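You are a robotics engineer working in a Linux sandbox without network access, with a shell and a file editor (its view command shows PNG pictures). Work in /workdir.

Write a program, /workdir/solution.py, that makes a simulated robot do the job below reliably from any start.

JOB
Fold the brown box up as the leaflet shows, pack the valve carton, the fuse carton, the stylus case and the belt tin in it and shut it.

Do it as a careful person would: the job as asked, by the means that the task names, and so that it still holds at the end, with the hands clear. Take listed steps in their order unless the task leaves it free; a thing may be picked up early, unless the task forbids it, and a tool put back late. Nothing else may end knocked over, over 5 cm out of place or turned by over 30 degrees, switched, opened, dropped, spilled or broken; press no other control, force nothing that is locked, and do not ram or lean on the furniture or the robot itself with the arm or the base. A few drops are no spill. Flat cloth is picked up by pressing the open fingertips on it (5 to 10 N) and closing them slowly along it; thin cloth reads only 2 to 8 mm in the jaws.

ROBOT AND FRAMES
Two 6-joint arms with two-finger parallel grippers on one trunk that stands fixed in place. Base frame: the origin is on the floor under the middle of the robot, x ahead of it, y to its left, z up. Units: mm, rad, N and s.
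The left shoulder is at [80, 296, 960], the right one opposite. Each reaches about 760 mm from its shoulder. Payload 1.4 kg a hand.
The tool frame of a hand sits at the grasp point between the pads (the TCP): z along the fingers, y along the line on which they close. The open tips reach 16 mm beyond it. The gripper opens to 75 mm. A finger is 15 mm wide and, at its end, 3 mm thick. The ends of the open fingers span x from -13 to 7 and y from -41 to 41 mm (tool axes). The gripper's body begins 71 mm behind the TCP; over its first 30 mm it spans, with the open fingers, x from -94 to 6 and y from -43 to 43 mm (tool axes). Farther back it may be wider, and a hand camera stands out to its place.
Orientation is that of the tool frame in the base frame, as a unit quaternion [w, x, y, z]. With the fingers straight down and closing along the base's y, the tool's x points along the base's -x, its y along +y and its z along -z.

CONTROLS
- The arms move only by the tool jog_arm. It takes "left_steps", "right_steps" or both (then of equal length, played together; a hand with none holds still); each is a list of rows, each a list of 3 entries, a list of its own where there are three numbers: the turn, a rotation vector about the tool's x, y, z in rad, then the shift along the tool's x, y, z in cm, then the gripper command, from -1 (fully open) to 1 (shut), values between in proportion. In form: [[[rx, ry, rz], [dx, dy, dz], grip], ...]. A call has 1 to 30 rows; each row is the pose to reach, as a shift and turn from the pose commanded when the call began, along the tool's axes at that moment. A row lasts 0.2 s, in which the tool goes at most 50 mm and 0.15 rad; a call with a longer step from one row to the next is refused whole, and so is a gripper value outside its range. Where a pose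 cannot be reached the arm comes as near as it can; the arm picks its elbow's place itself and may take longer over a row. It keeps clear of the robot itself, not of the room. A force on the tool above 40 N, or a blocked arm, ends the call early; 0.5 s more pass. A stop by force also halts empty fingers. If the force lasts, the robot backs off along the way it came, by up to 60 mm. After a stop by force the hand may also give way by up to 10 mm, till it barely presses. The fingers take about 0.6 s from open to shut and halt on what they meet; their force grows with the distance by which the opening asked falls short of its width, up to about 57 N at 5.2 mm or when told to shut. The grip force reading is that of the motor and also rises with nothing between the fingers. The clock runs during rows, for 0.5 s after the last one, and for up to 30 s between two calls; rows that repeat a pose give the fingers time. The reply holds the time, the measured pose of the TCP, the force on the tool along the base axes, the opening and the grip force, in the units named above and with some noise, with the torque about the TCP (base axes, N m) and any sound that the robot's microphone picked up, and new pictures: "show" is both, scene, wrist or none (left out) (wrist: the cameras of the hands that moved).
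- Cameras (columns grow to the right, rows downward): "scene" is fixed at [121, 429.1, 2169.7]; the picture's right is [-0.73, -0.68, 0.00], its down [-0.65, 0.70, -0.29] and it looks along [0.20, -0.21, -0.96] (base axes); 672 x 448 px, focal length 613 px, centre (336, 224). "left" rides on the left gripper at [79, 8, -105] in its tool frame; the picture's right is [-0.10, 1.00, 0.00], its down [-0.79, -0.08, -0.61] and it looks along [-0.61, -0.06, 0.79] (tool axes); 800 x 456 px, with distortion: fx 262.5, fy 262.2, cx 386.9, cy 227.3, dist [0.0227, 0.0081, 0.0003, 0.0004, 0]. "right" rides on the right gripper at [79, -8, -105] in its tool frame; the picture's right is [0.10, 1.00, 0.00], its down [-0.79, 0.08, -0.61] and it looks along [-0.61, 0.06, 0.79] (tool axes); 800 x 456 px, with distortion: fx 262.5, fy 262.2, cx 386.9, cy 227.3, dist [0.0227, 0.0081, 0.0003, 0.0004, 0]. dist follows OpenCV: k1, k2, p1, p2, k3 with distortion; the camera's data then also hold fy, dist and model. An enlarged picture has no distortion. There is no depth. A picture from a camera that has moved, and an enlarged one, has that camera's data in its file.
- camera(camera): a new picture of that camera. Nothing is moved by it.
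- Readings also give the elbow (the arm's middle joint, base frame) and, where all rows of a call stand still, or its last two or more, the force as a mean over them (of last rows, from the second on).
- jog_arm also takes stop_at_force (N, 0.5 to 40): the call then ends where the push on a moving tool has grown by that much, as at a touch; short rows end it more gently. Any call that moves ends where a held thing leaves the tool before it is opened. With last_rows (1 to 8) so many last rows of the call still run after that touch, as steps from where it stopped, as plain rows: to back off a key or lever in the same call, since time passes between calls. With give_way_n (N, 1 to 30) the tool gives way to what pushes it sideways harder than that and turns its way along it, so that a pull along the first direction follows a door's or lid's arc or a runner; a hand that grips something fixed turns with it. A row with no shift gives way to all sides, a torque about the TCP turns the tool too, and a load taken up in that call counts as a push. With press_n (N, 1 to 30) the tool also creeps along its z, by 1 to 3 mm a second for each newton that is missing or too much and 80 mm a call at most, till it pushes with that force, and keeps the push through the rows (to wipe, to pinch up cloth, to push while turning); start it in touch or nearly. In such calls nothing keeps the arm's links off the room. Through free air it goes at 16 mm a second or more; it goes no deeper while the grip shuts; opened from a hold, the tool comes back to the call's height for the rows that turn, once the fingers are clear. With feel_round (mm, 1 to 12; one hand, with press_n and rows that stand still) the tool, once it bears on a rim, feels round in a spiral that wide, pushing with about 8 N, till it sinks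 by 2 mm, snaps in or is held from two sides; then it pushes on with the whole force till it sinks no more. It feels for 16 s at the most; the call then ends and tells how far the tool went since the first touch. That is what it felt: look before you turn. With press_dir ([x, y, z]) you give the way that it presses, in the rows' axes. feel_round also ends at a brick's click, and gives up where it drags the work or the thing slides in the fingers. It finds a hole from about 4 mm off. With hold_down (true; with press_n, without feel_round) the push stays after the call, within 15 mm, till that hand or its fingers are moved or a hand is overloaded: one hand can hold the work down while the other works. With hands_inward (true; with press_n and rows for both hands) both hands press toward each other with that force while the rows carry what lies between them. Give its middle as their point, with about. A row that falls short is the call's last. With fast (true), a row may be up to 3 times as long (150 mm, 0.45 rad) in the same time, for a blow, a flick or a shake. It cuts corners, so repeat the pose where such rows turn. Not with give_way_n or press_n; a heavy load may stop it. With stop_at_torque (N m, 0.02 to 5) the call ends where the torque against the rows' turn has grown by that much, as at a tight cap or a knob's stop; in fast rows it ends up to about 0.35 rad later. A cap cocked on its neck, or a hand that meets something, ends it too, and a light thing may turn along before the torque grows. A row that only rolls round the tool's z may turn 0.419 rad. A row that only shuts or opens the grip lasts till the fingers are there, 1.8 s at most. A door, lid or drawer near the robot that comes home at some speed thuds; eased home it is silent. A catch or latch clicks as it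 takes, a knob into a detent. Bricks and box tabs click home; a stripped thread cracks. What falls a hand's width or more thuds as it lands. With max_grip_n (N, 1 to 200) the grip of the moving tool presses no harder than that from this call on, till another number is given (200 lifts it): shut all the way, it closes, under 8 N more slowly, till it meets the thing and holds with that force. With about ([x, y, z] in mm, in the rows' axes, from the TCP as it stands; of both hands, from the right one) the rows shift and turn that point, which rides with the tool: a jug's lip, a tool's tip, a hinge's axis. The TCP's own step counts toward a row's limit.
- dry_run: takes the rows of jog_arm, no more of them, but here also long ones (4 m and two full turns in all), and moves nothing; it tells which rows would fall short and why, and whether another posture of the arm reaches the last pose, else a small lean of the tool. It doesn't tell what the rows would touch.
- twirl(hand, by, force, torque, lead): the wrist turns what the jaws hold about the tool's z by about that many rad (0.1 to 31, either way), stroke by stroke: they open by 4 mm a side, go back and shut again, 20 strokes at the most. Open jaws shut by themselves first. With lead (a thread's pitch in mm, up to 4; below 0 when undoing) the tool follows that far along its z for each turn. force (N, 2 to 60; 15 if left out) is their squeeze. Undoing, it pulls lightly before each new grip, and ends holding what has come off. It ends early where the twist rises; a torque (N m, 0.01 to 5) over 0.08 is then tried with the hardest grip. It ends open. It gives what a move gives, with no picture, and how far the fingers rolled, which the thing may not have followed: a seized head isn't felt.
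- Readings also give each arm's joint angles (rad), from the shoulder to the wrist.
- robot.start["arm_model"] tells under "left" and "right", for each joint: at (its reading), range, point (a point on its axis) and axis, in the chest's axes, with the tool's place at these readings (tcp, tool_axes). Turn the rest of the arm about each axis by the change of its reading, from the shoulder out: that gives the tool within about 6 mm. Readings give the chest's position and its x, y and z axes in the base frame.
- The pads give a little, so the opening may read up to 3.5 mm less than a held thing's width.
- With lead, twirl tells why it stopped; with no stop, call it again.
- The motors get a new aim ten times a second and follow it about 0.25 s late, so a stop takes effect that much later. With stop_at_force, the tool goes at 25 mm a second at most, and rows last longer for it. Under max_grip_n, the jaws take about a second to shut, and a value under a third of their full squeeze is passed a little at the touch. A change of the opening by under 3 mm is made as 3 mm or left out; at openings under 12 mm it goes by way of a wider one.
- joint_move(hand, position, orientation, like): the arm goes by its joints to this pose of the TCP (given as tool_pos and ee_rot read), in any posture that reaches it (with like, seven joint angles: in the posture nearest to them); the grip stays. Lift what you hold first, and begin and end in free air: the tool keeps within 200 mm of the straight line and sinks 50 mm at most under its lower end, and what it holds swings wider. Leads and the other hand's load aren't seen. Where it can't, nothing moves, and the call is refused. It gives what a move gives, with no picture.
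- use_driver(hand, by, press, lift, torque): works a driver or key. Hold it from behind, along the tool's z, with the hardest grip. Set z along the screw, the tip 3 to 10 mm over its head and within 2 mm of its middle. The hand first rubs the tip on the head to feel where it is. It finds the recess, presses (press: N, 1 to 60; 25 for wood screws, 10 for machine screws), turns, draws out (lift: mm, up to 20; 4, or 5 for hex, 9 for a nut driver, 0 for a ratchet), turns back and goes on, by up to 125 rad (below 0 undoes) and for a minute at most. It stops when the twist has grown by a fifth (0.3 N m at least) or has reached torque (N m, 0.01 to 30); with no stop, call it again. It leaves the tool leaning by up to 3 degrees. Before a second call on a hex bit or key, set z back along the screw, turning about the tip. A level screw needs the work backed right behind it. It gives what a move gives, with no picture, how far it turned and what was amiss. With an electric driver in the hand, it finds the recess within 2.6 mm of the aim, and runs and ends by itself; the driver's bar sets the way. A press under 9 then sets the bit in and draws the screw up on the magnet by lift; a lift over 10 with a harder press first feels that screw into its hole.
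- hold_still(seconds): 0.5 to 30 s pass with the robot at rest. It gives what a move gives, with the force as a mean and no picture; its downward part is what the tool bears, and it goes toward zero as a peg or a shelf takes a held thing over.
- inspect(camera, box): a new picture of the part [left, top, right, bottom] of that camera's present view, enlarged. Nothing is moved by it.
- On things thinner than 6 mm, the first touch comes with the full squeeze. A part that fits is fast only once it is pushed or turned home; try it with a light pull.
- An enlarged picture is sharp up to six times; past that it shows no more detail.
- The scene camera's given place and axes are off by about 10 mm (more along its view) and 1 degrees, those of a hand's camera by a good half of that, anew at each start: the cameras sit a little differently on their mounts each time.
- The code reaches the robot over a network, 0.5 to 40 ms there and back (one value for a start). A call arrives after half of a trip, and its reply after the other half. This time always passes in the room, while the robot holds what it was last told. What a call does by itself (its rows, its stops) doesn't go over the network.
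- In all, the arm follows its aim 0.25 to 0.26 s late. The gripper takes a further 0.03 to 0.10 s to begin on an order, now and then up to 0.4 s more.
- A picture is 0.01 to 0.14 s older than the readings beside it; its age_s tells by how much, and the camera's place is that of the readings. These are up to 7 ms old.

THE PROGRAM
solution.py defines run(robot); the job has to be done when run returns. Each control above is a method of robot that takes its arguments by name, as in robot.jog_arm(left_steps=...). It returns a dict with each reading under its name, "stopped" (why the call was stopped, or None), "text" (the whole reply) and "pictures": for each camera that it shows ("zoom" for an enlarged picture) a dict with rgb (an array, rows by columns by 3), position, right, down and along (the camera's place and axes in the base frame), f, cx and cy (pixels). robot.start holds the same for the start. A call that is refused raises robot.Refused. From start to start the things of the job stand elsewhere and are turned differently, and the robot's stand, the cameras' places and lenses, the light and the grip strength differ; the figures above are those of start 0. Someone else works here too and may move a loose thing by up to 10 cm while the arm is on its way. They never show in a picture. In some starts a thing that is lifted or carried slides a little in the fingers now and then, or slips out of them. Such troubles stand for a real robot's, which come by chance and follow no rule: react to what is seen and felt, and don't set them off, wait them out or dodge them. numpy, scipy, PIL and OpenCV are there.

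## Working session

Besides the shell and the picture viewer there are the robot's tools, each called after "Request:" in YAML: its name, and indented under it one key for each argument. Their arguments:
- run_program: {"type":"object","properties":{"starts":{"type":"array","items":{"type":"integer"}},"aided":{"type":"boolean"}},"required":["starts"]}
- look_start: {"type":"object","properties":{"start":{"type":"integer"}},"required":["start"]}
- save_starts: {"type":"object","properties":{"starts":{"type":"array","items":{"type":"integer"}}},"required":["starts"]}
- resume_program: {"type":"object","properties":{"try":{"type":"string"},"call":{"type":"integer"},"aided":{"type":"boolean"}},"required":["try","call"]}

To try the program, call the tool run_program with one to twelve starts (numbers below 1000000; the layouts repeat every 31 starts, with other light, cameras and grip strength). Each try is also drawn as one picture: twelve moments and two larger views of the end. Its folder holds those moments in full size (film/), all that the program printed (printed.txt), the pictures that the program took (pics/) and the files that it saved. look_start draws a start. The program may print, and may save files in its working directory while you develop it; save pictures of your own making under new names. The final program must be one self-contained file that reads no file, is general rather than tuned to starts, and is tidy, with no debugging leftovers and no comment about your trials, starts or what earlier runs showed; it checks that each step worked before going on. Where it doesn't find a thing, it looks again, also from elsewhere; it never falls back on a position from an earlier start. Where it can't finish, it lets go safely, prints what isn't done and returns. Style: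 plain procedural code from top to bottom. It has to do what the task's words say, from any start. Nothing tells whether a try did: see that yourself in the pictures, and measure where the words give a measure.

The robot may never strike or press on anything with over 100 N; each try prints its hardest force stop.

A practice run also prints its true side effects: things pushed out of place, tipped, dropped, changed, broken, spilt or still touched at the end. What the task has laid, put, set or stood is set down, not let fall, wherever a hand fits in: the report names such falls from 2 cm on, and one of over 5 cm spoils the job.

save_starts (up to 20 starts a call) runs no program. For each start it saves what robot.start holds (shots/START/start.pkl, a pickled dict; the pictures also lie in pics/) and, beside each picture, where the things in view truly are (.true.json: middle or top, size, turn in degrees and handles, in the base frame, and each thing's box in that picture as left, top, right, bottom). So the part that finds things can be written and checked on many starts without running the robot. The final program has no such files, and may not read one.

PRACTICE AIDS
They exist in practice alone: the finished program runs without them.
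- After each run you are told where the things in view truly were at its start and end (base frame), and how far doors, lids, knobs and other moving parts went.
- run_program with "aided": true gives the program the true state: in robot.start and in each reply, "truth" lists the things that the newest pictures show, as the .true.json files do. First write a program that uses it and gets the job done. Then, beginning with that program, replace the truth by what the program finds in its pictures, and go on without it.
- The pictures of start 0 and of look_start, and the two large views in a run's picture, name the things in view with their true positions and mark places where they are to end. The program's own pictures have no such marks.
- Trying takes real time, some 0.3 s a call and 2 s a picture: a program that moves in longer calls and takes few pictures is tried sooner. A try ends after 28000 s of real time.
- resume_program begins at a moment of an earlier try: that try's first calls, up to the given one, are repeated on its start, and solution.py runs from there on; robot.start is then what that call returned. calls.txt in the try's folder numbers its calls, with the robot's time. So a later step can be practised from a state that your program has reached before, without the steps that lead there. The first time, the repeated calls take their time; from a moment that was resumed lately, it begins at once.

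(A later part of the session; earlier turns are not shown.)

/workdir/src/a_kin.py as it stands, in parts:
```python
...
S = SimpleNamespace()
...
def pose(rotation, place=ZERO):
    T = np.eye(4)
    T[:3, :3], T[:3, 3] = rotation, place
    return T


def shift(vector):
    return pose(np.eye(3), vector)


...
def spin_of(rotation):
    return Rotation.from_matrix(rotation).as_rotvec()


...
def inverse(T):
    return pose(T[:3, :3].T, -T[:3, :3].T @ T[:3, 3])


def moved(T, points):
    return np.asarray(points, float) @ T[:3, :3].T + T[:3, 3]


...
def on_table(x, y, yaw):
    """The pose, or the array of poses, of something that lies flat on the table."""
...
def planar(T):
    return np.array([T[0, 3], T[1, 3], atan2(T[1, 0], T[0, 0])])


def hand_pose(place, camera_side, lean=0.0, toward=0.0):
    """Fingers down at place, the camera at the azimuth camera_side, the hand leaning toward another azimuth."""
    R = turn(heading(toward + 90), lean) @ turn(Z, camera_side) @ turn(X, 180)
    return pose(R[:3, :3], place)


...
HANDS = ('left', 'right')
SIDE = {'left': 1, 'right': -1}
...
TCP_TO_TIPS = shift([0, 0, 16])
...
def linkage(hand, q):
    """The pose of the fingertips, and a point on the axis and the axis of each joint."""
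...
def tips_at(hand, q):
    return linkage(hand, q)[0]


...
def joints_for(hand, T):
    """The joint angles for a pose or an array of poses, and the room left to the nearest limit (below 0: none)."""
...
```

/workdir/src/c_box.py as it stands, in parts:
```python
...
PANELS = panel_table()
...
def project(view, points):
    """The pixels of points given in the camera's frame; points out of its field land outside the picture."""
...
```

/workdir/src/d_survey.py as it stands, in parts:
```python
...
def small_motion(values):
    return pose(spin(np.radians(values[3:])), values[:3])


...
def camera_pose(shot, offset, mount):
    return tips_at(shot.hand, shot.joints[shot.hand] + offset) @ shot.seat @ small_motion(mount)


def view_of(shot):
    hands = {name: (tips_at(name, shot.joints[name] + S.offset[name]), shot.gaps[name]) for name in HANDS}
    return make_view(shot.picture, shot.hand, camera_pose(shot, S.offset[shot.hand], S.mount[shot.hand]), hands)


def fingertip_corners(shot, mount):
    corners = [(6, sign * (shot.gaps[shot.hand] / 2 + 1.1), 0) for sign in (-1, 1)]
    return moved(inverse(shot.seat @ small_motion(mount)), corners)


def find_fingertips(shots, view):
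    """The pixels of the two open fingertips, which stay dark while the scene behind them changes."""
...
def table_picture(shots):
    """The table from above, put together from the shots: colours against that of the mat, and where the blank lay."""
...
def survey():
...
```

```bash
cd /workdir; cat > dev/lib.py <<'EOF'
"""loads src/*.py as a module namespace for offline work"""
import glob,pickle,sys,json,numpy as np
exec(''.join(open(f).read() for f in sorted(glob.glob('/workdir/src/*.py'))),globals())
np.set_printoptions(precision=1,suppress=True,linewidth=200)
def load_survey(d):
    st,shots=pickle.load(open(d+'/survey.pkl','rb'));vars(S).update(st);return shots
def truth_of(n): return {t['name']:t for t in json.load(open(f'/workdir/shots/{n%31}/pics/000_scene.true.json'))['things']}
EOF
cat > /tmp/t.py <<'EOF'
exec(open('/workdir/dev/lib.py').read())
shots=load_survey('/workdir/runs/070_start2')
old={'left':np.radians([-1.38,1.05,-1.35,2.24,-1.02,2.19]),'right':np.radians([0.86,-0.22,1.08,-1.14,1.19,3.48])};B=on_table(431,161.9,8.6)
for h in HANDS:
  for p,c,l,t in (((-120,0,3),90,0,0),((120,0,3),90,0,0),((0,-120,3),180,0,0),((0,-120,3),180,45,-90),((0,260,3),180,0,0)):
    T=S.box@hand_pose(p,c,l,t);q,r=joints_for(h,T)
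    U=inverse(B)@tips_at(h,q-S.offset[h]+old[h]);print(h,p,round(r,2),U[:3,3]-p)
for s in shots:
    v=view_of(s);E=inverse(S.box)@v.pose@s.seen;print(s.hand,E[:3,3],np.degrees(spin_of(E[:3,:3])))
c=table_picture(shots);cv2.imwrite('/workdir/pics/m.png',cv2.resize(np.clip(np.nan_to_num(c)*90,0,255).astype('u1')[::-1,::-1,::-1],None,fx=3,fy=3,interpolation=cv2.INTER_NEAREST))
EOF
python3 /tmp/t.py
```

```text
left (-120, 0, 3) 0.94 [ 1.9 -1.5 -0.9]
left (120, 0, 3) 0.19 [-0.3  4.7 -2.2]
left (0, -120, 3) 0.52 [ 1.1  2.8 -1.7]
left (0, -120, 3) -1.65 [-64.4  74.8   2.2]
left (0, 260, 3) 0.91 [ 0.3  5.6 -1.2]
right (-120, 0, 3) -0.3 [ 1.5 -2.  -2.6]
right (120, 0, 3) -2.32 [-107.6  -70.2  -10.6]
right (0, -120, 3) -0.46 [-20.4 -13.1  -3.9]
right (0, -120, 3) 0.67 [ 1.   0.1 -2.4]
right (0, 260, 3) -5.68 [-166.1 -230.8  -16.1]
left [ 1.9 -1.2  0.8] [-0.4  0.  -0. ]
left [ 2.5  1.6 -0.4] [-0.3 -0.2  0.3]
left [ 2.2 -1.7  1.3] [-0.   0.2 -0. ]
left [-2.7  0.8 -1.3] [-0.   0.   0.2]
left [ 1.7 -1.3  1.6] [-0.  -0.  -0.1]
left [-1.6  0.2  1.8] [-0.1  0.1 -0.3]
left [-1.5  0.9 -0. ] [-0.   0.1  0.4]
left [-3.4 -0.6 -1.9] [0.  0.2 0.1]
left [ 0.2 -2.4  2.6] [-0.  -0.2 -0.4]
right [-0.8 -1.2 -0.2] [-0.2  0.5 -0. ]
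right [-0.7  1.7  0.7] [-0.2  0.6 -0.1]
right [ 1.  -1.7 -0.8] [ 0.1 -0.3  0.1]
right [-0.2  0.6 -1.2] [ 0.  -0.1 -0.2]
right [ 0.4 -0.5  0.6] [ 0.1  0.2 -0.1]
right [-1.4  1.3 -0.5] [ 0.  -0.1 -0.1]
right [0.1 1.1 2.3] [ 0.1 -0.1  0.2]
```

View /workdir/pics/m.png

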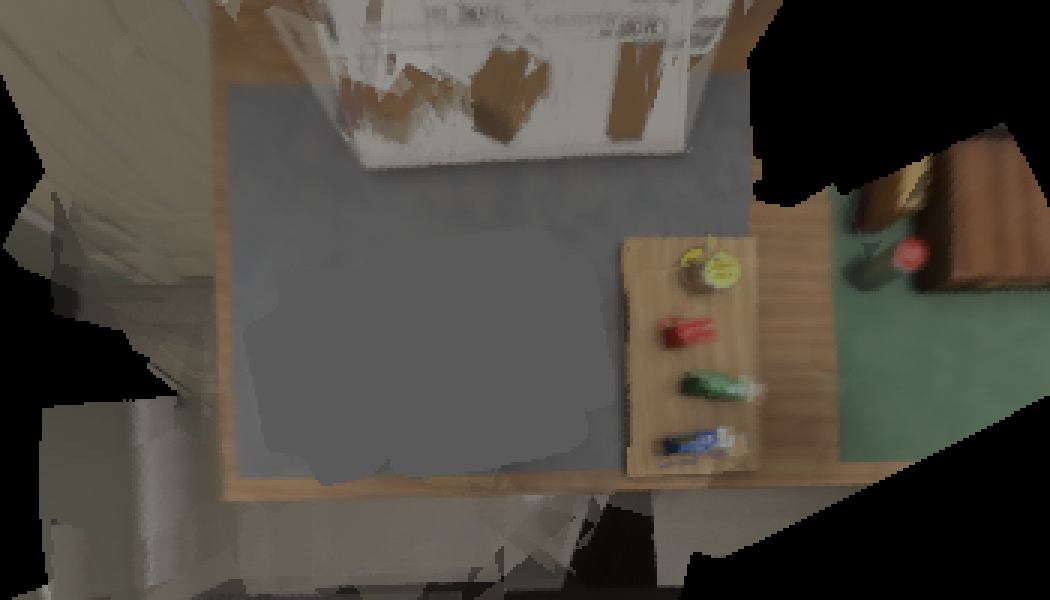

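```bash
cd /workdir; cat > /tmp/t.py <<'EOF'
exec(open('/workdir/dev/lib.py').read())
for n in range(31):
    T={}
    for f in glob.glob(f'/workdir/shots/{n}/pics/*.true.json'):
        for t in json.load(open(f))['things']: T[t['name']]=t
    b=T['brown box'];o=T.get('order board')
    print(n,np.round(b['centre'][:2]),b['yaw'],'board',o and (np.round(o['centre'][:2]),o['yaw']), [ (k,np.round(v['centre'][:2]),v['yaw']) for k,v in T.items() if 'leaf' in k])
EOF
python3 /tmp/t.py
```

```text
0 [520. 294.] 29.0 board None []
1 [474. 260.] -11.0 board None []
2 [432. 160.] 8.0 board None []
3 [390. 222.] -18.0 board (array([ 365., -153.]), 1.0) []
4 [544. 254.] 30.0 board (array([ 518., -128.]), -124.0) []
5 [442.   9.] -7.0 board (array([ 433., -310.]), 95.0) []
6 [475. 269.] -13.0 board None []
7 [497. 162.] 1.0 board (array([480., -97.]), 91.0) []
8 [425. 156.] -23.0 board (array([ 436., -192.]), 104.0) []
9 [482. 141.] -2.0 board None []
10 [431. 222.] -14.0 board (array([ 442., -123.]), -95.0) []
11 [476.  35.] -13.0 board (array([ 477., -293.]), -114.0) []
12 [450. 280.] -3.0 board None []
13 [435. 200.] 39.0 board (array([ 477., -174.]), -93.0) []
14 [387. 265.] -10.0 board None []
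15 [505.  92.] 29.0 board None []
16 [440. 136.] 15.0 board (array([ 484., -153.]), -92.0) []
17 [508. 149.] 14.0 board None []
18 [387. 125.] -5.0 board (array([ 543., -248.]), 85.0) []
19 [379. 262.] 21.0 board None []
20 [463. 122.] -25.0 board None []
21 [483. 174.] 13.0 board None []
22 [507. 144.] -23.0 board None []
23 [438. 115.] 24.0 board None []
24 [513.  82.] 11.0 board (array([ 456., -261.]), -2.0) []
25 [397. 125.] 6.0 board (array([ 378., -194.]), 104.0) []
26 [357. 230.] -8.0 board (array([396., -72.]), -89.0) []
27 [494. 203.] -13.0 board (array([ 526., -162.]), -109.0) []
28 [432. 262.] -38.0 board None []
29 [519. 194.] 20.0 board (array([ 495., -153.]), -86.0) []
30 [415. 112.] -19.0 board None []
```

Request:
run_program:
  starts: [0,4,11,24]

```text
start 0: the program ran to its end; ended at 107 s after 38 calls; force stops 0; side effects: none; picture: runs/071_start0/film.png
truly, at the start (base frame, mm): brown box middle [520.0, 294.0, 741.0], turned 29.0 degrees; valve carton middle [431.0, -20.0, 762.0], turned -90.0 degrees; brown box inside top [519.0, 296.0, 743.0], turned 29.0 degrees; fuse carton middle [498.0, -52.0, 762.0], turned -105.0 degrees; stylus case middle [571.0, -24.0, 760.0], turned -84.0 degrees; belt tin middle [642.0, -62.0, 759.0], turned -96.0 degrees; brown box left side middle [414.0, 236.0, 741.0], turned to 0.0 degrees (shut 90.0, open 0.0); brown box left back ear middle [369.0, 317.0, 741.0], turned to 0.0 degrees (shut 90.0, open 0.0); brown box left front ear middle [460.0, 153.0, 741.0], turned to -0.0 degrees (shut 90.0, open 0.0); brown box back wall middle [474.0, 376.0, 741.0], turned to -0.0 degrees (shut 90.0, open 0.0); brown box left lid wing middle [334.0, 402.0, 741.0], turned to 0.0 degrees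 (shut 90.0, open 0.0); brown box front wall middle [565.0, 212.0, 741.0], turned to -0.0 degrees (shut 90.0, open 0.0); brown box wall top middle [578.0, 188.0, 741.0], turned to -0.0 degrees (shut 90.0, open 0.0); brown box inner wall middle [591.0, 165.0, 741.0], turned to -0.0 degrees (shut 90.0, open 0.0); brown box lid middle [432.0, 453.0, 741.0], turned to -0.0 degrees (shut 90.0, open 0.0); brown box right side middle [625.0, 352.0, 741.0], turned to 0.0 degrees (shut 90.0, open 0.0)
truly, at the end (base frame, mm): brown box middle [520.0, 294.0, 741.0], turned 29.0 degrees; valve carton middle [431.0, -20.0, 762.0], turned -90.0 degrees; brown box inside top [519.0, 296.0, 743.0], turned 29.0 degrees; fuse carton middle [498.0, -52.0, 762.0], turned -105.0 degrees; stylus case middle [571.0, -24.0, 760.0], turned -84.0 degrees; belt tin middle [642.0, -62.0, 759.0], turned -96.0 degrees; brown box left lid wing middle [334.0, 402.0, 741.0], turned to 0.0 degrees (shut 90.0, open 0.0); brown box left back ear middle [369.0, 317.0, 741.0], turned to 0.0 degrees (shut 90.0, open 0.0); brown box lid middle [432.0, 453.0, 741.0], turned to -0.0 degrees (shut 90.0, open 0.0); brown box left side middle [414.0, 236.0, 741.0], turned to 0.0 degrees (shut 90.0, open 0.0); brown box lid flap middle [391.0, 526.0, 741.0], turned to 0.0 degrees (shut 90.0, open 0.0); brown box back wall middle [474.0, 376.0, 741.0], turned to -0.0 degrees (shut 90.0, open 0.0); brown box left front ear middle [460.0, 153.0, 741.0], turned to -0.0 degrees (shut 90.0, open 0.0); brown box right lid wing middle [527.0, 508.0, 741.0], turned to 0.0 degrees (shut 90.0, open 0.0); brown box right back ear middle [580.0, 433.0, 741.0], turned to 0.0 degrees (shut 90.0, open 0.0); brown box front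 wall middle [565.0, 212.0, 741.0], turned to -0.0 degrees (shut 90.0, open 0.0)
truly, parts that move: brown box left side turns from 90 (shut) to 0 (open) degrees: 0 at the start, 0 to 0 on the way, 0 at the end; brown box left back ear turns from 90 (shut) to 0 (open) degrees: 0 at the start, 0 to 0 on the way, 0 at the end; brown box left front ear turns from 90 (shut) to 0 (open) degrees: -0 at the start, -0 to -0 on the way, -0 at the end; brown box back wall turns from 90 (shut) to 0 (open) degrees: -0 at the start, -0 to -0 on the way, -0 at the end; brown box left lid wing turns from 90 (shut) to 0 (open) degrees: 0 at the start, 0 to 0 on the way, 0 at the end; brown box front wall turns from 90 (shut) to 0 (open) degrees: -0 at the start, -0 to -0 on the way, -0 at the end; brown box wall top turns from 90 (shut) to 0 (open) degrees: -0 at the start, -0 to -0 on the way, -0 at the end; brown box inner wall turns from 90 (shut) to 0 (open) degrees: -0 at the start, -0 to -0 on the way, -0 at the end
calls 38 real 108s cpu 29s
shots 11 cost 51 [503.1 316.8  31.7] [-2.6 -0.1  0.6  3.5  0.1 -0.5 -1.1  1.4 12.7 -0.2 -0.4 -0.2] [ 2.5 -0.9  2.1 -3.8 -0.9  1.2 -3.3 -4.9 15.  -0.  -0.6  0.1] [-3.  -1.5 -2. ] [-0.2  2.5 -1.5]

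start 4: the program ran to its end; ended at 107 s after 37 calls; force stops 0; side effects: none; picture: runs/071_start4/film.png
truly, at the start (base frame, mm): brown box middle [544.0, 254.0, 741.0], turned 30.0 degrees; valve carton middle [428.0, -56.0, 762.0], turned -118.0 degrees; brown box inside top [543.0, 255.0, 743.0], turned 30.0 degrees; fuse carton middle [472.0, -116.0, 762.0], turned -133.0 degrees; stylus case middle [550.0, -125.0, 760.0], turned -112.0 degrees; belt tin middle [596.0, -192.0, 759.0], turned -124.0 degrees; brown box left side middle [439.0, 194.0, 741.0], turned to 0.0 degrees (shut 90.0, open 0.0); brown box left back ear middle [393.0, 275.0, 741.0], turned to 0.0 degrees (shut 90.0, open 0.0); brown box left front ear middle [486.0, 111.0, 741.0], turned to -0.0 degrees (shut 90.0, open 0.0); brown box left lid wing middle [357.0, 359.0, 741.0], turned to 0.0 degrees (shut 90.0, open 0.0); brown box back wall middle [498.0, 335.0, 741.0], turned to -0.0 degrees (shut 90.0, open 0.0); brown box front wall middle [590.0, 172.0, 741.0], turned to -0.0 degrees (shut 90.0, open 0.0); brown box wall top middle [603.0, 149.0, 741.0], turned to -0.0 degrees (shut 90.0, open 0.0); brown box inner wall middle [617.0, 125.0, 741.0], turned to -0.0 degrees (shut 90.0, open 0.0); brown box lid middle [454.0, 411.0, 741.0], turned to -0.0 degrees (shut 90.0, open 0.0); order board middle [518.0, -128.0, 745.0], turned -124.0 degrees
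truly, at the end (base frame, mm): brown box middle [544.0, 254.0, 741.0], turned 30.0 degrees; valve carton middle [428.0, -56.0, 762.0], turned -118.0 degrees; brown box inside top [543.0, 255.0, 743.0], turned 30.0 degrees; fuse carton middle [472.0, -116.0, 762.0], turned -133.0 degrees; stylus case middle [550.0, -125.0, 760.0], turned -112.0 degrees; belt tin middle [596.0, -192.0, 759.0], turned -124.0 degrees; brown box left lid wing middle [357.0, 359.0, 741.0], turned to 0.0 degrees (shut 90.0, open 0.0); brown box left back ear middle [393.0, 275.0, 741.0], turned to 0.0 degrees (shut 90.0, open 0.0); brown box lid flap middle [413.0, 484.0, 741.0], turned to 0.0 degrees (shut 90.0, open 0.0); brown box lid middle [454.0, 411.0, 741.0], turned to -0.0 degrees (shut 90.0, open 0.0); brown box back wall middle [498.0, 335.0, 741.0], turned to -0.0 degrees (shut 90.0, open 0.0); brown box left side middle [439.0, 194.0, 741.0], turned to 0.0 degrees (shut 90.0, open 0.0); brown box right lid wing middle [549.0, 468.0, 741.0], turned to 0.0 degrees (shut 90.0, open 0.0); brown box left front ear middle [486.0, 111.0, 741.0], turned to -0.0 degrees (shut 90.0, open 0.0); brown box right back ear middle [603.0, 394.0, 741.0], turned to 0.0 degrees (shut 90.0, open 0.0); order board middle [518.0, -128.0, 745.0], turned -124.0 degrees
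truly, parts that move: brown box left side turns from 90 (shut) to 0 (open) degrees: 0 at the start, 0 to 0 on the way, 0 at the end; brown box left back ear turns from 90 (shut) to 0 (open) degrees: 0 at the start, 0 to 0 on the way, 0 at the end; brown box left front ear turns from 90 (shut) to 0 (open) degrees: -0 at the start, -0 to -0 on the way, -0 at the end; brown box left lid wing turns from 90 (shut) to 0 (open) degrees: 0 at the start, 0 to 0 on the way, 0 at the end; brown box back wall turns from 90 (shut) to 0 (open) degrees: -0 at the start, -0 to -0 on the way, -0 at the end; brown box front wall turns from 90 (shut) to 0 (open) degrees: -0 at the start, -0 to -0 on the way, -0 at the end; brown box wall top turns from 90 (shut) to 0 (open) degrees: -0 at the start, -0 to -0 on the way, -0 at the end; brown box inner wall turns from 90 (shut) to 0 (open) degrees: -0 at the start, -0 to -0 on the way, -0 at the end
calls 37 real 113s cpu 31s
shots 16 cost 47 [556.8 264.8  30.4] [-0.5 -0.4  0.3 -3.1  1.6 -0.7 -3.7 -5.3  2.6  0.2  0.5  0.4] [ 0.6  0.5 -0.4 -3.3 -0.8  0.4 -0.9 -3.5 12.3 -0.6 -0.2  0.4] [-0.5 -0.4 -0.5] [-2.1  0.6 -0.1]

start 11: the program ran to its end; ended at 106 s after 37 calls; force stops 0; side effects: none; picture: runs/071_start11/film.png
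truly, at the start (base frame, mm): brown box middle [476.0, 35.0, 741.0], turned -13.0 degrees; valve carton middle [376.0, -237.0, 762.0], turned -108.0 degrees; brown box inside top [476.0, 37.0, 743.0], turned -13.0 degrees; fuse carton middle [430.0, -288.0, 762.0], turned -123.0 degrees; stylus case middle [508.0, -284.0, 760.0], turned -102.0 degrees; belt tin middle [565.0, -342.0, 759.0], turned -114.0 degrees; brown box left side middle [358.0, 62.0, 741.0], turned to 0.0 degrees (shut 90.0, open 0.0); brown box left front ear middle [337.0, -30.0, 741.0], turned to -0.0 degrees (shut 90.0, open 0.0); brown box left back ear middle [379.0, 153.0, 741.0], turned to 0.0 degrees (shut 90.0, open 0.0); order board middle [477.0, -293.0, 745.0], turned -114.0 degrees; brown box front wall middle [455.0, -56.0, 741.0], turned to -0.0 degrees (shut 90.0, open 0.0); brown box wall top middle [449.0, -82.0, 741.0], turned to -0.0 degrees (shut 90.0, open 0.0); brown box inner wall middle [443.0, -108.0, 741.0], turned to -0.0 degrees (shut 90.0, open 0.0); brown box left lid wing middle [410.0, 240.0, 741.0], turned to 0.0 degrees (shut 90.0, open 0.0); brown box back wall middle [496.0, 126.0, 741.0], turned to -0.0 degrees (shut 90.0, open 0.0); brown box lid middle [516.0, 212.0, 741.0], turned to -0.0 degrees (shut 90.0, open 0.0)
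truly, at the end (base frame, mm): brown box middle [476.0, 35.0, 741.0], turned -13.0 degrees; valve carton middle [376.0, -237.0, 762.0], turned -108.0 degrees; brown box inside top [476.0, 37.0, 743.0], turned -13.0 degrees; fuse carton middle [430.0, -288.0, 762.0], turned -123.0 degrees; stylus case middle [508.0, -284.0, 760.0], turned -102.0 degrees; belt tin middle [565.0, -342.0, 759.0], turned -114.0 degrees; brown box left lid wing middle [410.0, 240.0, 741.0], turned to 0.0 degrees (shut 90.0, open 0.0); brown box left back ear middle [379.0, 153.0, 741.0], turned to 0.0 degrees (shut 90.0, open 0.0); order board middle [477.0, -293.0, 745.0], turned -114.0 degrees; brown box lid flap middle [535.0, 293.0, 741.0], turned to 0.0 degrees (shut 90.0, open 0.0); brown box lid middle [516.0, 212.0, 741.0], turned to -0.0 degrees (shut 90.0, open 0.0); brown box left side middle [358.0, 62.0, 741.0], turned to 0.0 degrees (shut 90.0, open 0.0); brown box inner wall middle [443.0, -108.0, 741.0], turned to -0.0 degrees (shut 90.0, open 0.0); brown box back wall middle [496.0, 126.0, 741.0], turned to -0.0 degrees (shut 90.0, open 0.0); putty tin middle [570.0, -475.0, 757.0], turned -100.0 degrees; brown box left front ear middle [337.0, -30.0, 741.0], turned to -0.0 degrees (shut 90.0, open 0.0)
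truly, parts that move: brown box left side turns from 90 (shut) to 0 (open) degrees: 0 at the start, 0 to 0 on the way, 0 at the end; brown box left front ear turns from 90 (shut) to 0 (open) degrees: -0 at the start, -0 to -0 on the way, -0 at the end; brown box left back ear turns from 90 (shut) to 0 (open) degrees: 0 at the start, 0 to 0 on the way, 0 at the end; brown box front wall turns from 90 (shut) to 0 (open) degrees: -0 at the start, -0 to -0 on the way, -0 at the end; brown box wall top turns from 90 (shut) to 0 (open) degrees: -0 at the start, -0 to -0 on the way, -0 at the end; brown box inner wall turns from 90 (shut) to 0 (open) degrees: -0 at the start, -0 to -0 on the way, -0 at the end; brown box left lid wing turns from 90 (shut) to 0 (open) degrees: 0 at the start, 0 to 0 on the way, 0 at the end; brown box back wall turns from 90 (shut) to 0 (open) degrees: -0 at the start, -0 to -0 on the way, -0 at the end
calls 37 real 111s cpu 30s
shots 16 cost 58 [477.9  48.3 -11.2] [-2.  -0.3  0.9  1.2 -0.   1.4 -0.7  1.1 -5.4 -0.2  0.   0.1] [ 2.6  0.2 -0.4 -2.5  2.2 -1.7 -3.1  2.3  7.9  0.4  0.2  0.1] [0.3 1.6 0.2] [-2.2  1.6 -0.7]

start 24: the program ran to its end; ended at 108 s after 37 calls; force stops 0; side effects: none; picture: runs/071_start24/film.png
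truly, at the start (base frame, mm): brown box middle [513.0, 82.0, 741.0], turned 11.0 degrees; valve carton middle [443.0, -376.0, 762.0], turned 5.0 degrees; brown box inside top [513.0, 83.0, 743.0], turned 11.0 degrees; fuse carton middle [470.0, -306.0, 762.0], turned -11.0 degrees; stylus case middle [437.0, -235.0, 760.0], turned 11.0 degrees; belt tin middle [469.0, -161.0, 759.0], turned -2.0 degrees; brown box left side middle [394.0, 59.0, 741.0], turned to 0.0 degrees (shut 90.0, open 0.0); brown box left back ear middle [377.0, 150.0, 741.0], turned to 0.0 degrees (shut 90.0, open 0.0); brown box left front ear middle [413.0, -35.0, 741.0], turned to -0.0 degrees (shut 90.0, open 0.0); brown box left lid wing middle [370.0, 242.0, 741.0], turned to 0.0 degrees (shut 90.0, open 0.0); brown box front wall middle [531.0, -10.0, 741.0], turned to -0.0 degrees (shut 90.0, open 0.0); brown box back wall middle [495.0, 173.0, 741.0], turned to -0.0 degrees (shut 90.0, open 0.0); brown box wall top middle [536.0, -37.0, 741.0], turned to -0.0 degrees (shut 90.0, open 0.0); brown box inner wall middle [541.0, -63.0, 741.0], turned to -0.0 degrees (shut 90.0, open 0.0); brown box lid middle [478.0, 260.0, 741.0], turned to -0.0 degrees (shut 90.0, open 0.0); order board middle [456.0, -261.0, 745.0], turned -2.0 degrees
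truly, at the end (base frame, mm): brown box middle [513.0, 82.0, 741.0], turned 11.0 degrees; valve carton middle [443.0, -376.0, 762.0], turned 5.0 degrees; brown box inside top [513.0, 83.0, 743.0], turned 11.0 degrees; fuse carton middle [470.0, -306.0, 762.0], turned -11.0 degrees; stylus case middle [437.0, -235.0, 760.0], turned 11.0 degrees; belt tin middle [469.0, -161.0, 759.0], turned -2.0 degrees; brown box left lid wing middle [370.0, 242.0, 741.0], turned to 0.0 degrees (shut 90.0, open 0.0); brown box lid flap middle [463.0, 342.0, 741.0], turned to 0.0 degrees (shut 90.0, open 0.0); order board middle [456.0, -261.0, 745.0], turned -2.0 degrees; brown box left back ear middle [377.0, 150.0, 741.0], turned to 0.0 degrees (shut 90.0, open 0.0); brown box lid middle [478.0, 260.0, 741.0], turned to -0.0 degrees (shut 90.0, open 0.0); brown box back wall middle [495.0, 173.0, 741.0], turned to -0.0 degrees (shut 90.0, open 0.0); brown box left side middle [394.0, 59.0, 741.0], turned to 0.0 degrees (shut 90.0, open 0.0); brown box right lid wing middle [586.0, 283.0, 741.0], turned to 0.0 degrees (shut 90.0, open 0.0); brown box left front ear middle [413.0, -35.0, 741.0], turned to -0.0 degrees (shut 90.0, open 0.0)
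truly, parts that move: brown box left side turns from 90 (shut) to 0 (open) degrees: 0 at the start, 0 to 0 on the way, 0 at the end; brown box left back ear turns from 90 (shut) to 0 (open) degrees: 0 at the start, 0 to 0 on the way, 0 at the end; brown box left front ear turns from 90 (shut) to 0 (open) degrees: -0 at the start, -0 to -0 on the way, -0 at the end; brown box left lid wing turns from 90 (shut) to 0 (open) degrees: 0 at the start, 0 to 0 on the way, 0 at the end; brown box front wall turns from 90 (shut) to 0 (open) degrees: -0 at the start, -0 to -0 on the way, -0 at the end; brown box back wall turns from 90 (shut) to 0 (open) degrees: -0 at the start, -0 to -0 on the way, -0 at the end; brown box wall top turns from 90 (shut) to 0 (open) degrees: -0 at the start, -0 to -0 on the way, -0 at the end; brown box inner wall turns from 90 (shut) to 0 (open) degrees: -0 at the start, -0 to -0 on the way, -0 at the end
calls 37 real 116s cpu 32s
shots 16 cost 88 [513.6  96.8  12.7] [-1.1  0.5 -0.4  1.6  2.1  0.7 -0.4 -3.4 -0.5  0.2 -0.1  0.2] [ 1.6  0.2  0.2 -2.  -0.4 -2.1  1.4 -7.5 10.3 -0.4 -0.4  0. ] [-2.9 -1.9 -2.1] [-1.7  0.6  0.9]
```

```bash
cd /workdir; cat > dev/t_cal.py <<'EOF'
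exec(open('/workdir/dev/lib.py').read())
np.set_printoptions(precision=2)
def true_box(run):
    n=int(run.split('start')[1])%31;T={}
    for f in glob.glob(f'/workdir/shots/{n}/pics/*.true.json'):
        for t in json.load(open(f))['things']: T[t['name']]=t
    A=[];B=[]
    for k,p in PANELS.items():
        if 'brown box '+k in T: A.append((p.outline.min(0)+p.outline.max(0))/2);B.append(T['brown box '+k]['centre'][:2])
    return np.array(A),np.array(B),T['brown box']
def grav(h,q):
    T,pt,ax=linkage(h,q)
    coms=[(pt[1]+pt[2])/2,(pt[2]+pt[3])/2,pt[3],pt[4],moved(T,[-44,0,-106])];ms=[1.47,.98,.47,.4,.7];own=[1,2,3,4,5]
    return np.array([sum(ax[j]@np.cross(c-pt[j],[0,0,-9.81*m])/1000 for c,m,o in zip(coms,ms,own) if o>=j) for j in range(6)])
data=[]
for run in sys.argv[1:]:
    shots=load_survey('/workdir/runs/'+run);tips={}
    for h in HANDS:
        own=[s for s in shots if s.hand==h];v=view_of(own[0]);tips[h]=(own[0],SimpleNamespace(dist=v.dist,focal=v.focal,centre=v.centre),find_fingertips(own,v))
        print(run,h,len(own),'tips resid',(project(v,fingertip_corners(own[0],S.mount[h]))-tips[h][2]).ravel(),'nominal',(project(v,fingertip_corners(own[0],np.zeros(6)))-tips[h][2]).ravel())
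    A,B,b=true_box(run);f=least_squares(lambda x:(moved(on_table(*x),np.c_[A,A[:,0]*0])[:,:2]-B).ravel(),np.r_[b['centre'][:2],b['yaw']],loss='soft_l1',f_scale=.5)
    print('  truth',f.x,np.median(abs(f.fun)),'found',planar(S.box))
    for s in shots: s.g=grav(s.hand,s.joints[s.hand]);s.picture=None
    data.append((shots,tips,f.x,np.concatenate([np.r_[np.degrees(S.offset[h]),S.mount[h]] for h in HANDS])))
pickle.dump(data,open('/tmp/cal.pkl','wb'))
EOF
python3 dev/t_cal.py 070_start2 071_start0 071_start4 071_start11 071_start24
```

```text
070_start2 left 9 tips resid [ 0.16 -0.97 -1.75  0.19] nominal [-6.4  -5.26 -3.56 -5.56]
070_start2 right 7 tips resid [ 0.66 -0.99 -0.28 -0.45] nominal [  4.7  -14.27   2.72 -12.61]
  truth [432.69 159.84   7.97] 0.3712726083651319 found [428.47 167.93   9.48]
071_start0 left 7 tips resid [ 0.64 -0.34 -0.57 -0.34] nominal [  3.17   5.91 -12.86   6.92]
071_start0 right 4 tips resid [-0.12 -0.24  0.86 -0.37] nominal [ -1.42  -6.28 -17.59  -7.1 ]
  truth [519.78 294.11  28.83] 0.28097274885314505 found [503.1  316.81  31.72]
071_start4 left 9 tips resid [ 1.29 -1.38 -2.15 -0.78] nominal [ -1.93 -12.27  -8.18 -10.9 ]
071_start4 right 7 tips resid [0.57 0.26 0.19 0.11] nominal [ 4.96 -1.36 -9.59 -1.32]
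  truth [544.03 253.55  29.53] 0.2811366188654887 found [556.81 264.84  30.37]
071_start11 left 9 tips resid [ 0.7  -1.14 -0.96 -0.31] nominal [-3.    0.83  0.61  1.51]
071_start11 right 7 tips resid [ 1.06  0.19 -0.39 -0.97] nominal [-0.08  4.98 -9.9   3.18]
  truth [475.93  35.34 -12.95] 0.34538833293264304 found [477.95  48.27 -11.16]
071_start24 left 9 tips resid [ 2.4  -0.21 -1.26 -0.03] nominal [ 0.93 -7.45 -2.12 -6.97]
071_start24 right 7 tips resid [-0.22  0.28  0.23  1.43] nominal [  6.53 -10.61  -4.61  -9.78]
  truth [513.21  81.64  10.91] 0.31757641630170497 found [513.58  96.8   12.66]
```

```bash
cd /workdir; cat > /tmp/t2.py <<'EOF'
exec(open('/workdir/dev/lib.py').read())
np.set_printoptions(precision=2)
data=pickle.load(open('/tmp/cal.pkl','rb'));N=len(data)
def f(x,u,split=False):
    c=x[:21];out=[];raw=[]
    for (shots,tips,B,_),y in zip(data,x[21:].reshape(N,-1)):
        arms=dict(zip(HANDS,y[:24].reshape(2,12)));k=1+y[24:26]
        for s in shots:
            a=arms[s.hand];seen=s.seen.copy()
            dq=np.radians(a[:6]+k[0]*c[:6]*s.g+k[1]*c[6:12]*np.tanh(s.g/.1))
            e=inverse(camera_pose(s,dq,a[6:])@seen)@shift(c[12:15]*[1,SIDE[s.hand],1])@on_table(*B);e=np.r_[e[:3,3],np.degrees(spin_of(e[:3,:3]))];out.append(s.weights@e);raw.append(e)
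        for h,(s,v,p) in tips.items(): out.append((project(v,fingertip_corners(s,arms[h][6:]))-p).ravel())
        out.append(y/np.r_[np.tile([2.]*6+[5,5,8]+[.5]*3,2),.3,.3])
    out.append(c/np.r_[[u[0]]*6,[u[1]]*6,[u[2]]*3,[1]*6])
    return np.array(raw) if split else np.concatenate(out)
x0=np.r_[np.zeros(21),np.concatenate([np.r_[d[3],0,0] for d in data])]
for u in ((1e-3,1e-3,1e-3),(1,1e-3,1e-3),(1e-3,1,1e-3),(1e-3,1e-3,5),(1,1,5)):
    s=least_squares(f,x0,args=(u,),max_nfev=6,x_scale='jac');print(u,f'cost {s.cost:.0f}',s.x[:6],s.x[6:12],s.x[12:15],'rms',f(s.x,u,1).std(0))
    if u[0]==u[2]or u[2]==5 and u[0]==1:print(s.x[21:].reshape(N,-1).round(1))
EOF
time python3 /tmp/t2.py
```

```text
(0.001, 0.001, 0.001) cost 770 [ 0.  0.  0.  0. -0. -0.] [-0. -0.  0.  0. -0. -0.] [0. 0. 0.] rms [2.49 2.3  3.2  0.29 0.56 0.22]
[[-0.5  0.7 -1.3  2.3 -0.7  2.1 -2.1 -2.1 -1.6  0.5  0.  -0.6  1.  -1.1  2.  -1.8  1.6  3.9  2.4 -6.8  0.3  0.  -0.3  0.5  0.   0. ]
 [ 0.5  2.2 -3.1  4.6  0.  -0.4 -1.2  1.1 18.2  0.  -0.3 -0.2  0.7 -3.   5.9 -5.6 -0.3  2.1 -4.  -4.5 14.6  0.  -0.3  0.2 -0.   0. ]
 [ 0.9 -2.4  3.9 -4.4  1.5 -0.1 -4.3 -4.5 -0.6  0.2  0.5  0.6  1.2 -3.3  5.8 -5.5  0.   1.2 -0.9 -3.3 10.6 -0.6 -0.5  0.8  0.  -0. ]
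 [-0.5  0.5 -0.5  1.6 -0.   1.  -0.4  1.1 -3.9 -0.1 -0.  -0.   2.  -1.4  2.  -3.1  2.7 -0.8 -3.8  2.8  5.9  0.4  0.3  0.4  0.   0. ]
 [ 0.6  1.4 -2.   2.1  2.1  0.6 -0.2 -3.5  1.4  0.3 -0.1  0.2  0.8 -1.8  3.3 -2.8  0.2 -1.2  0.9 -8.5  9.2 -0.7 -0.3  0.3  0.   0. ]]
(1, 0.001, 0.001) cost 747 [ 0.    0.    0.5  -0.13 -0.34 -0.03] [ 0. -0. -0.  0.  0. -0.] [0. 0. 0.] rms [2.27 2.41 3.17 0.3  0.56 0.22]
(0.001, 1, 0.001) cost 761 [ 0.  0.  0. -0.  0. -0.] [ 0.   -0.57  1.11  0.12 -0.08 -0.32] [0. 0. 0.] rms [2.38 2.32 3.21 0.28 0.58 0.22]
[[-0.5  1.3 -2.3  2.2 -0.7  2.1 -2.1 -2.  -1.6  0.5  0.  -0.5  1.  -0.5  0.9 -1.9  1.6  3.9  2.4 -6.8  0.3 -0.  -0.3  0.5 -0.  -0. ]
 [ 0.5  2.7 -4.2  4.4  0.  -0.4 -1.2  1.3 18.2  0.  -0.3 -0.2  0.7 -2.4  4.7 -5.7 -0.3  2.1 -4.  -4.5 14.7 -0.  -0.3  0.2 -0.   0. ]
 [ 0.9 -1.9  2.9 -4.4  1.5 -0.1 -4.3 -4.5 -0.7  0.2  0.5  0.6  1.2 -2.8  4.7 -5.6  0.   1.2 -0.9 -3.3 10.7 -0.7 -0.5  0.8  0.  -0. ]
 [-0.5  1.1 -1.7  1.4 -0.   1.  -0.5  1.2 -3.9 -0.1  0.  -0.   2.  -0.7  0.7 -3.3  2.7 -0.8 -3.8  2.8  5.8  0.4  0.3  0.4  0.   0.2]
 [ 0.6  1.9 -3.   2.1  2.1  0.5 -0.2 -3.4  1.4  0.3 -0.1  0.2  0.8 -1.2  2.3 -3.   0.2 -1.2  0.9 -8.5  9.2 -0.7 -0.3  0.3 -0.  -0.1]]
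(0.001, 0.001, 5) cost 741 [ 0.  0.  0.  0. -0. -0.] [ 0. -0.  0.  0. -0. -0.] [0.82 1.39 3.75] rms [2.4  2.44 3.22 0.29 0.54 0.21]
(1, 1, 5) cost 711 [ 0.    0.02  0.38  0.02 -1.85 -0.03] [ 0.   -1.02 -0.42  0.01  0.43 -0.31] [0.79 1.4  3.79] rms [2.23 2.48 3.11 0.28 0.54 0.21]
[[-0.7  1.3 -3.4  2.9 -0.6  1.8 -1.9 -1.7 -1.9  0.5 -0.  -0.6  0.8 -0.9  0.4 -1.6  1.5  3.8  2.3 -6.5  0.1  0.  -0.2  0.5 -0.  -0.2]
 [ 0.3  2.6 -6.   5.   0.1 -0.5 -1.   1.9 17.8  0.3 -0.4 -0.2  0.6 -2.8  3.  -5.2 -0.4  2.  -3.8 -4.5 14.4 -0.1 -0.4  0.2  0.3 -0.2]
 [ 0.7 -1.4  2.  -3.7  1.5 -0.3 -4.2 -4.3 -0.6  0.2  0.5  0.5  1.  -2.6  4.2 -5.1 -0.1  1.1 -1.  -3.  10.5 -0.5 -0.5  0.8 -0.1  0.4]
 [-0.7  0.9 -2.6  2.  -0.   0.8 -0.3  1.7 -4.4 -0.  -0.  -0.   1.8 -1.1  0.1 -2.9  2.7 -0.9 -3.9  3.2  5.1  0.4  0.4  0.4  0.1 -0.2]
 [ 0.4  2.1 -3.9  2.7  2.1  0.4 -0.1 -3.   1.2  0.3 -0.2  0.1  0.6 -1.3  1.8 -2.7  0.2 -1.4  0.7 -8.2  9.2 -0.6 -0.2  0.3 -0.   0.1]]
real	2m47.998s
user	2m50.485s
sys	0m0.068s
```

```bash
cd /workdir; cat > /tmp/t3.py <<'EOF'
exec(open('/workdir/dev/lib.py').read())
data=pickle.load(open('/tmp/cal.pkl','rb'));N=len(data)
for (shots,tips,B,y) in [data[i] for i in (0,2,4)]:
    arms=dict(zip(HANDS,y[:24].reshape(2,12)))
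    for s in shots:
        T=on_table(*B)@inverse(s.seen)@inverse(s.seat@small_motion(arms[s.hand][6:]))@inverse(TCP_TO_TIPS);R=tips_at(s.hand,s.joints[s.hand])@inverse(TCP_TO_TIPS)
        sd=np.sqrt(np.diag(np.linalg.inv(s.weights.T@s.weights)))
        print(s.hand[0],R[:3,3].round(0),np.degrees(s.joints[s.hand]).round(0),'dp',T[:3,3]-R[:3,3],'dr',np.degrees(spin_of(T[:3,:3]@R[:3,:3].T)),'sd',sd[2:5])
    print()
EOF
python3 /tmp/t3.py
```

```text
l [ 346.  204. 1026.] [19. 10. 83. 80. 90.  0.] dp [-3.1 -0.3 -1.3] dr [-0.   2.3  2.7] sd [1.4 0.2 0.3]
l [395. 269. 989.] [ 13.   3. 100.  64.  91. -81.] dp [-3.3 -0.9 -2.8] dr [-0.5  2.4  2.3] sd [1.4 0.2 0.5]
l [367. 173. 986.] [ 16.   3. 101.  64.  91.  81.] dp [-2.   2.5 -3.4] dr [-0.6  2.1  2.5] sd [1.5 0.3 0.4]
l [440. 261. 880.] [-9. 37. 86. 65. 68. 67.] dp [ 5.8 -1.7  3.1] dr [-0.8  2.9  2.4] sd [1.1 0.2 0.4]
l [294. 234. 886.] [ 13. -28. 153.  18.  90.  16.] dp [-2.6  0.2 -6.1] dr [-1.7  2.5  1.9] sd [1.8 0.2 0.3]
l [417. 153. 884.] [ 38.  37.  85.  66. 113. -72.] dp [ 0.2  6.  -2.6] dr [0.4 0.9 2.9] sd [1.2 0.3 0.3]
l [430. 210. 886.] [14. 41. 72. 72. 91. -3.] dp [ 0.4 -0.6  0.9] dr [0.  2.  2.4] sd [1.2 0.2 0.3]
l [387. 337. 871.] [-18.  24. 103.  57.  53. -63.] dp [ 2.1 -2.6  3.5] dr [-1.7  3.   2.2] sd [1.1 0.2 0.3]
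l [329. 117. 874.] [ 47.  24. 104.  57. 128.  57.] dp [ 1.3  6.7 -3.8] dr [-0.1  0.8  2.6] sd [1.2 0.2 0.2]
r [ 333.   18. 1004.] [49. 30. 61. 74. 90.  0.] dp [-7.   3.9 -2. ] dr [ 0.9 -1.2 -3.3] sd [2.1 0.3 0.3]
r [338.  85. 976.] [49. 32. 67. 63. 89. 73.] dp [-4.2  1.2 -2.1] dr [ 1.  -1.2 -3.2] sd [2.2 0.3 0.4]
r [413.  25. 979.] [ 47.  32.  65.  64.  89. -78.] dp [-6.4  2.6  1.3] dr [ 0.5 -0.3 -3.5] sd [2.  0.2 0.4]
r [377.  16. 871.] [ 51.  16. 130. -10.  91. -91.] dp [-6.5 -2.6  2.2] dr [ 1.7  0.5 -2.8] sd [2.2 0.2 0.3]
r [399.  77. 887.] [48. 51. 52. 60. 89. -4.] dp [-6.6  4.1 -0.9] dr [ 0.6 -0.9 -3.2] sd [1.8 0.2 0.3]
r [427.   8. 883.] [27. 45. 71. 48. 54. 18.] dp [-3.6  1.8 -0.4] dr [-0.8  0.7 -2.6] sd [1.8 0.2 0.3]
r [334. 100. 884.] [ 69.  45.  73.  46. 124. -35.] dp [-7.7  1.2 -1.8] dr [ 2.4 -1.3 -2.9] sd [1.8 0.3 0.3]

l [ 346.  204. 1026.] [19. 10. 82. 80. 90. -0.] dp [ 0.8 -7.3 -1.1] dr [ 0.9 -3.7 -0.8] sd [1.8 0.3 0.3]
l [462. 362. 982.] [ -4.  24.  76.  73.  87. -83.] dp [ 2.  -3.2  5.5] dr [ 1.9 -2.8 -1.1] sd [1.6 0.2 0.4]
l [469. 252. 988.] [ 0. 26. 71. 76. 89. 83.] dp [-2.2 -1.8  1.1] dr [ 1.9 -3.4 -0.7] sd [1.6 0.3 0.3]
l [506. 349. 891.] [-21.  46.  70.  68.  62.  77.] dp [-2.2 -0.1 -1.1] dr [ 2.5 -2.3 -1.2] sd [1.4 0.2 0.3]
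l [385. 288. 879.] [ -2.  -2. 134.  16.  88.  19.] dp [-3.4 -0.5  6.3] dr [ 1.7 -3.3  0. ] sd [1.9 0.2 0.3]
l [500. 254. 883.] [ 20.  46.  70.  68. 114. -76.] dp [-1.2 -6.7  1.9] dr [ 0.5 -3.2 -0.9] sd [1.5 0.3 0.3]
l [494. 300. 889.] [-1. 54. 48. 80. 88.  0.] dp [ 0.9 -2.5 -1.1] dr [ 1.7 -3.1 -1.4] sd [1.4 0.2 0.3]
l [451. 404. 877.] [-26.  41.  76.  66.  51. -51.] dp [-1.9  3.3 -1.5] dr [ 2.9 -2.9 -1.3] sd [1.4 0.2 0.3]
l [450. 196. 871.] [ 25.  41.  76.  66. 126.  51.] dp [-1.2 -5.7  0.5] dr [ 0.2 -3.1 -0.6] sd [1.5 0.3 0.2]
r [ 382.   38. 1004.] [47. 23. 74. 51. 90.  0.] dp [-10.7   5.7   3.5] dr [ 3.2 -1.8 -0.1] sd [2.6 0.2 0.3]
r [435. 134. 964.] [45. 51. 40. 61. 89. 71.] dp [-11.    1.   -0.1] dr [ 3.7 -2.4  0.1] sd [2.8 0.3 0.5]
r [479.  40. 976.] [ 44.  33.  69.  45.  90. -77.] dp [-12.4   6.8   5. ] dr [ 3.  -1.8 -0.2] sd [2.6 0.2 0.3]
r [499. 109. 873.] [ 48.  45.  80.  13.  92. -89.] dp [-11.9   3.7   6.3] dr [ 3.3 -1.6 -0.1] sd [2.5 0.2 0.3]
r [437.  87. 876.] [46. 39. 82. 21. 91. -0.] dp [-11.7   6.1   6. ] dr [ 3.  -1.6  0.2] sd [2.5 0.2 0.3]
r [484.  59. 878.] [29. 48. 72. 24. 57. 36.] dp [-9.3  2.1  3.5] dr [ 2.4 -2.5  0.1] sd [2.5 0.2 0.3]
r [419. 136. 877.] [ 63.  51.  70.  24. 124. -47.] dp [-13.7   5.    0.9] dr [ 3.8 -1.  -0.1] sd [2.5 0.2 0.3]

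l [ 347.  203. 1026.] [18. 10. 82. 80. 90.  0.] dp [-1.3 -0.1 -0.1] dr [2.5 0.7 0.4] sd [1.8 0.3 0.3]
l [477. 192. 990.] [ 19.  26.  71.  71.  88. -81.] dp [ 0.8 -1.   0.2] dr [2.7 1.2 0.3] sd [1.6 0.3 0.4]
l [439. 102. 990.] [21. 25. 73. 70. 88. 82.] dp [-1.   2.4 -7.1] dr [2.6 0.5 0.4] sd [1.7 0.3 0.4]
l [499. 179. 891.] [ 1. 52. 59. 76. 64. 76.] dp [ 3.4 -2.6 -3.5] dr [ 2.   2.  -0.3] sd [1.4 0.2 0.4]
l [373. 168. 888.] [ 19.  -3. 135.  11.  87.  19.] dp [ 1.6  2.2 -4.3] dr [2.  1.2 0.9] sd [1.9 0.2 0.2]
l [463.  90. 882.] [ 41.  44.  72.  62. 114. -76.] dp [3.5 1.6 0.6] dr [ 2.7 -0.1  0.1] sd [1.5 0.3 0.3]
l [486. 136. 887.] [20. 54. 47. 76. 88. -1.] dp [ 0.7 -0.9 -0.9] dr [ 2.7  1.  -0.2] sd [1.4 0.2 0.3]
l [478. 260. 875.] [ -6.  40.  78.  61.  50. -51.] dp [ 1.5 -1.4 -3. ] dr [ 1.7  2.  -0.5] sd [1.4 0.2 0.3]
l [396.  53. 870.] [ 46.  40.  78.  60. 125.  50.] dp [ 3.9  2.2 -2.1] dr [ 2.8 -0.5  0.3] sd [1.5 0.3 0.2]
r [ 398.  -32. 1004.] [38. 34. 55. 76. 90.  0.] dp [-5.6  2.7 -1.1] dr [ 0.9 -1.3  1.8] sd [2.  0.3 0.3]
r [414.  26. 986.] [38. 33. 63. 66. 91. 77.] dp [-8.4 -1.7 -3. ] dr [ 1.5 -1.8  2.2] sd [2.4 0.3 0.6]
r [471. -51. 982.] [ 36.  34.  62.  67.  90. -74.] dp [-6.2  5.6  1.4] dr [ 0.5 -1.7  1.9] sd [2.  0.3 0.4]
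r [437. -51. 871.] [ 40.  17. 128.  -8.  93. -86.] dp [-5.7  1.2  3.7] dr [ 0.2 -2.1  1.7] sd [2.2 0.2 0.3]
r [471.  10. 884.] [37. 57. 42. 66. 91.  1.] dp [-3.8  2.1 -0.1] dr [ 0.7 -1.1  2. ] sd [1.8 0.2 0.3]
r [485. -61. 880.] [17. 48. 68. 49. 56. 23.] dp [ -5.2  -0.8 -13.8] dr [ 1.8 -5.7  1.7] sd [2.  0.2 0.4]
r [414.  44. 878.] [ 57.  49.  66.  50. 125. -30.] dp [-5.5  0.9 -5.8] dr [ 0.1 -0.6  1.3] sd [2.2 0.3 0.5]
```

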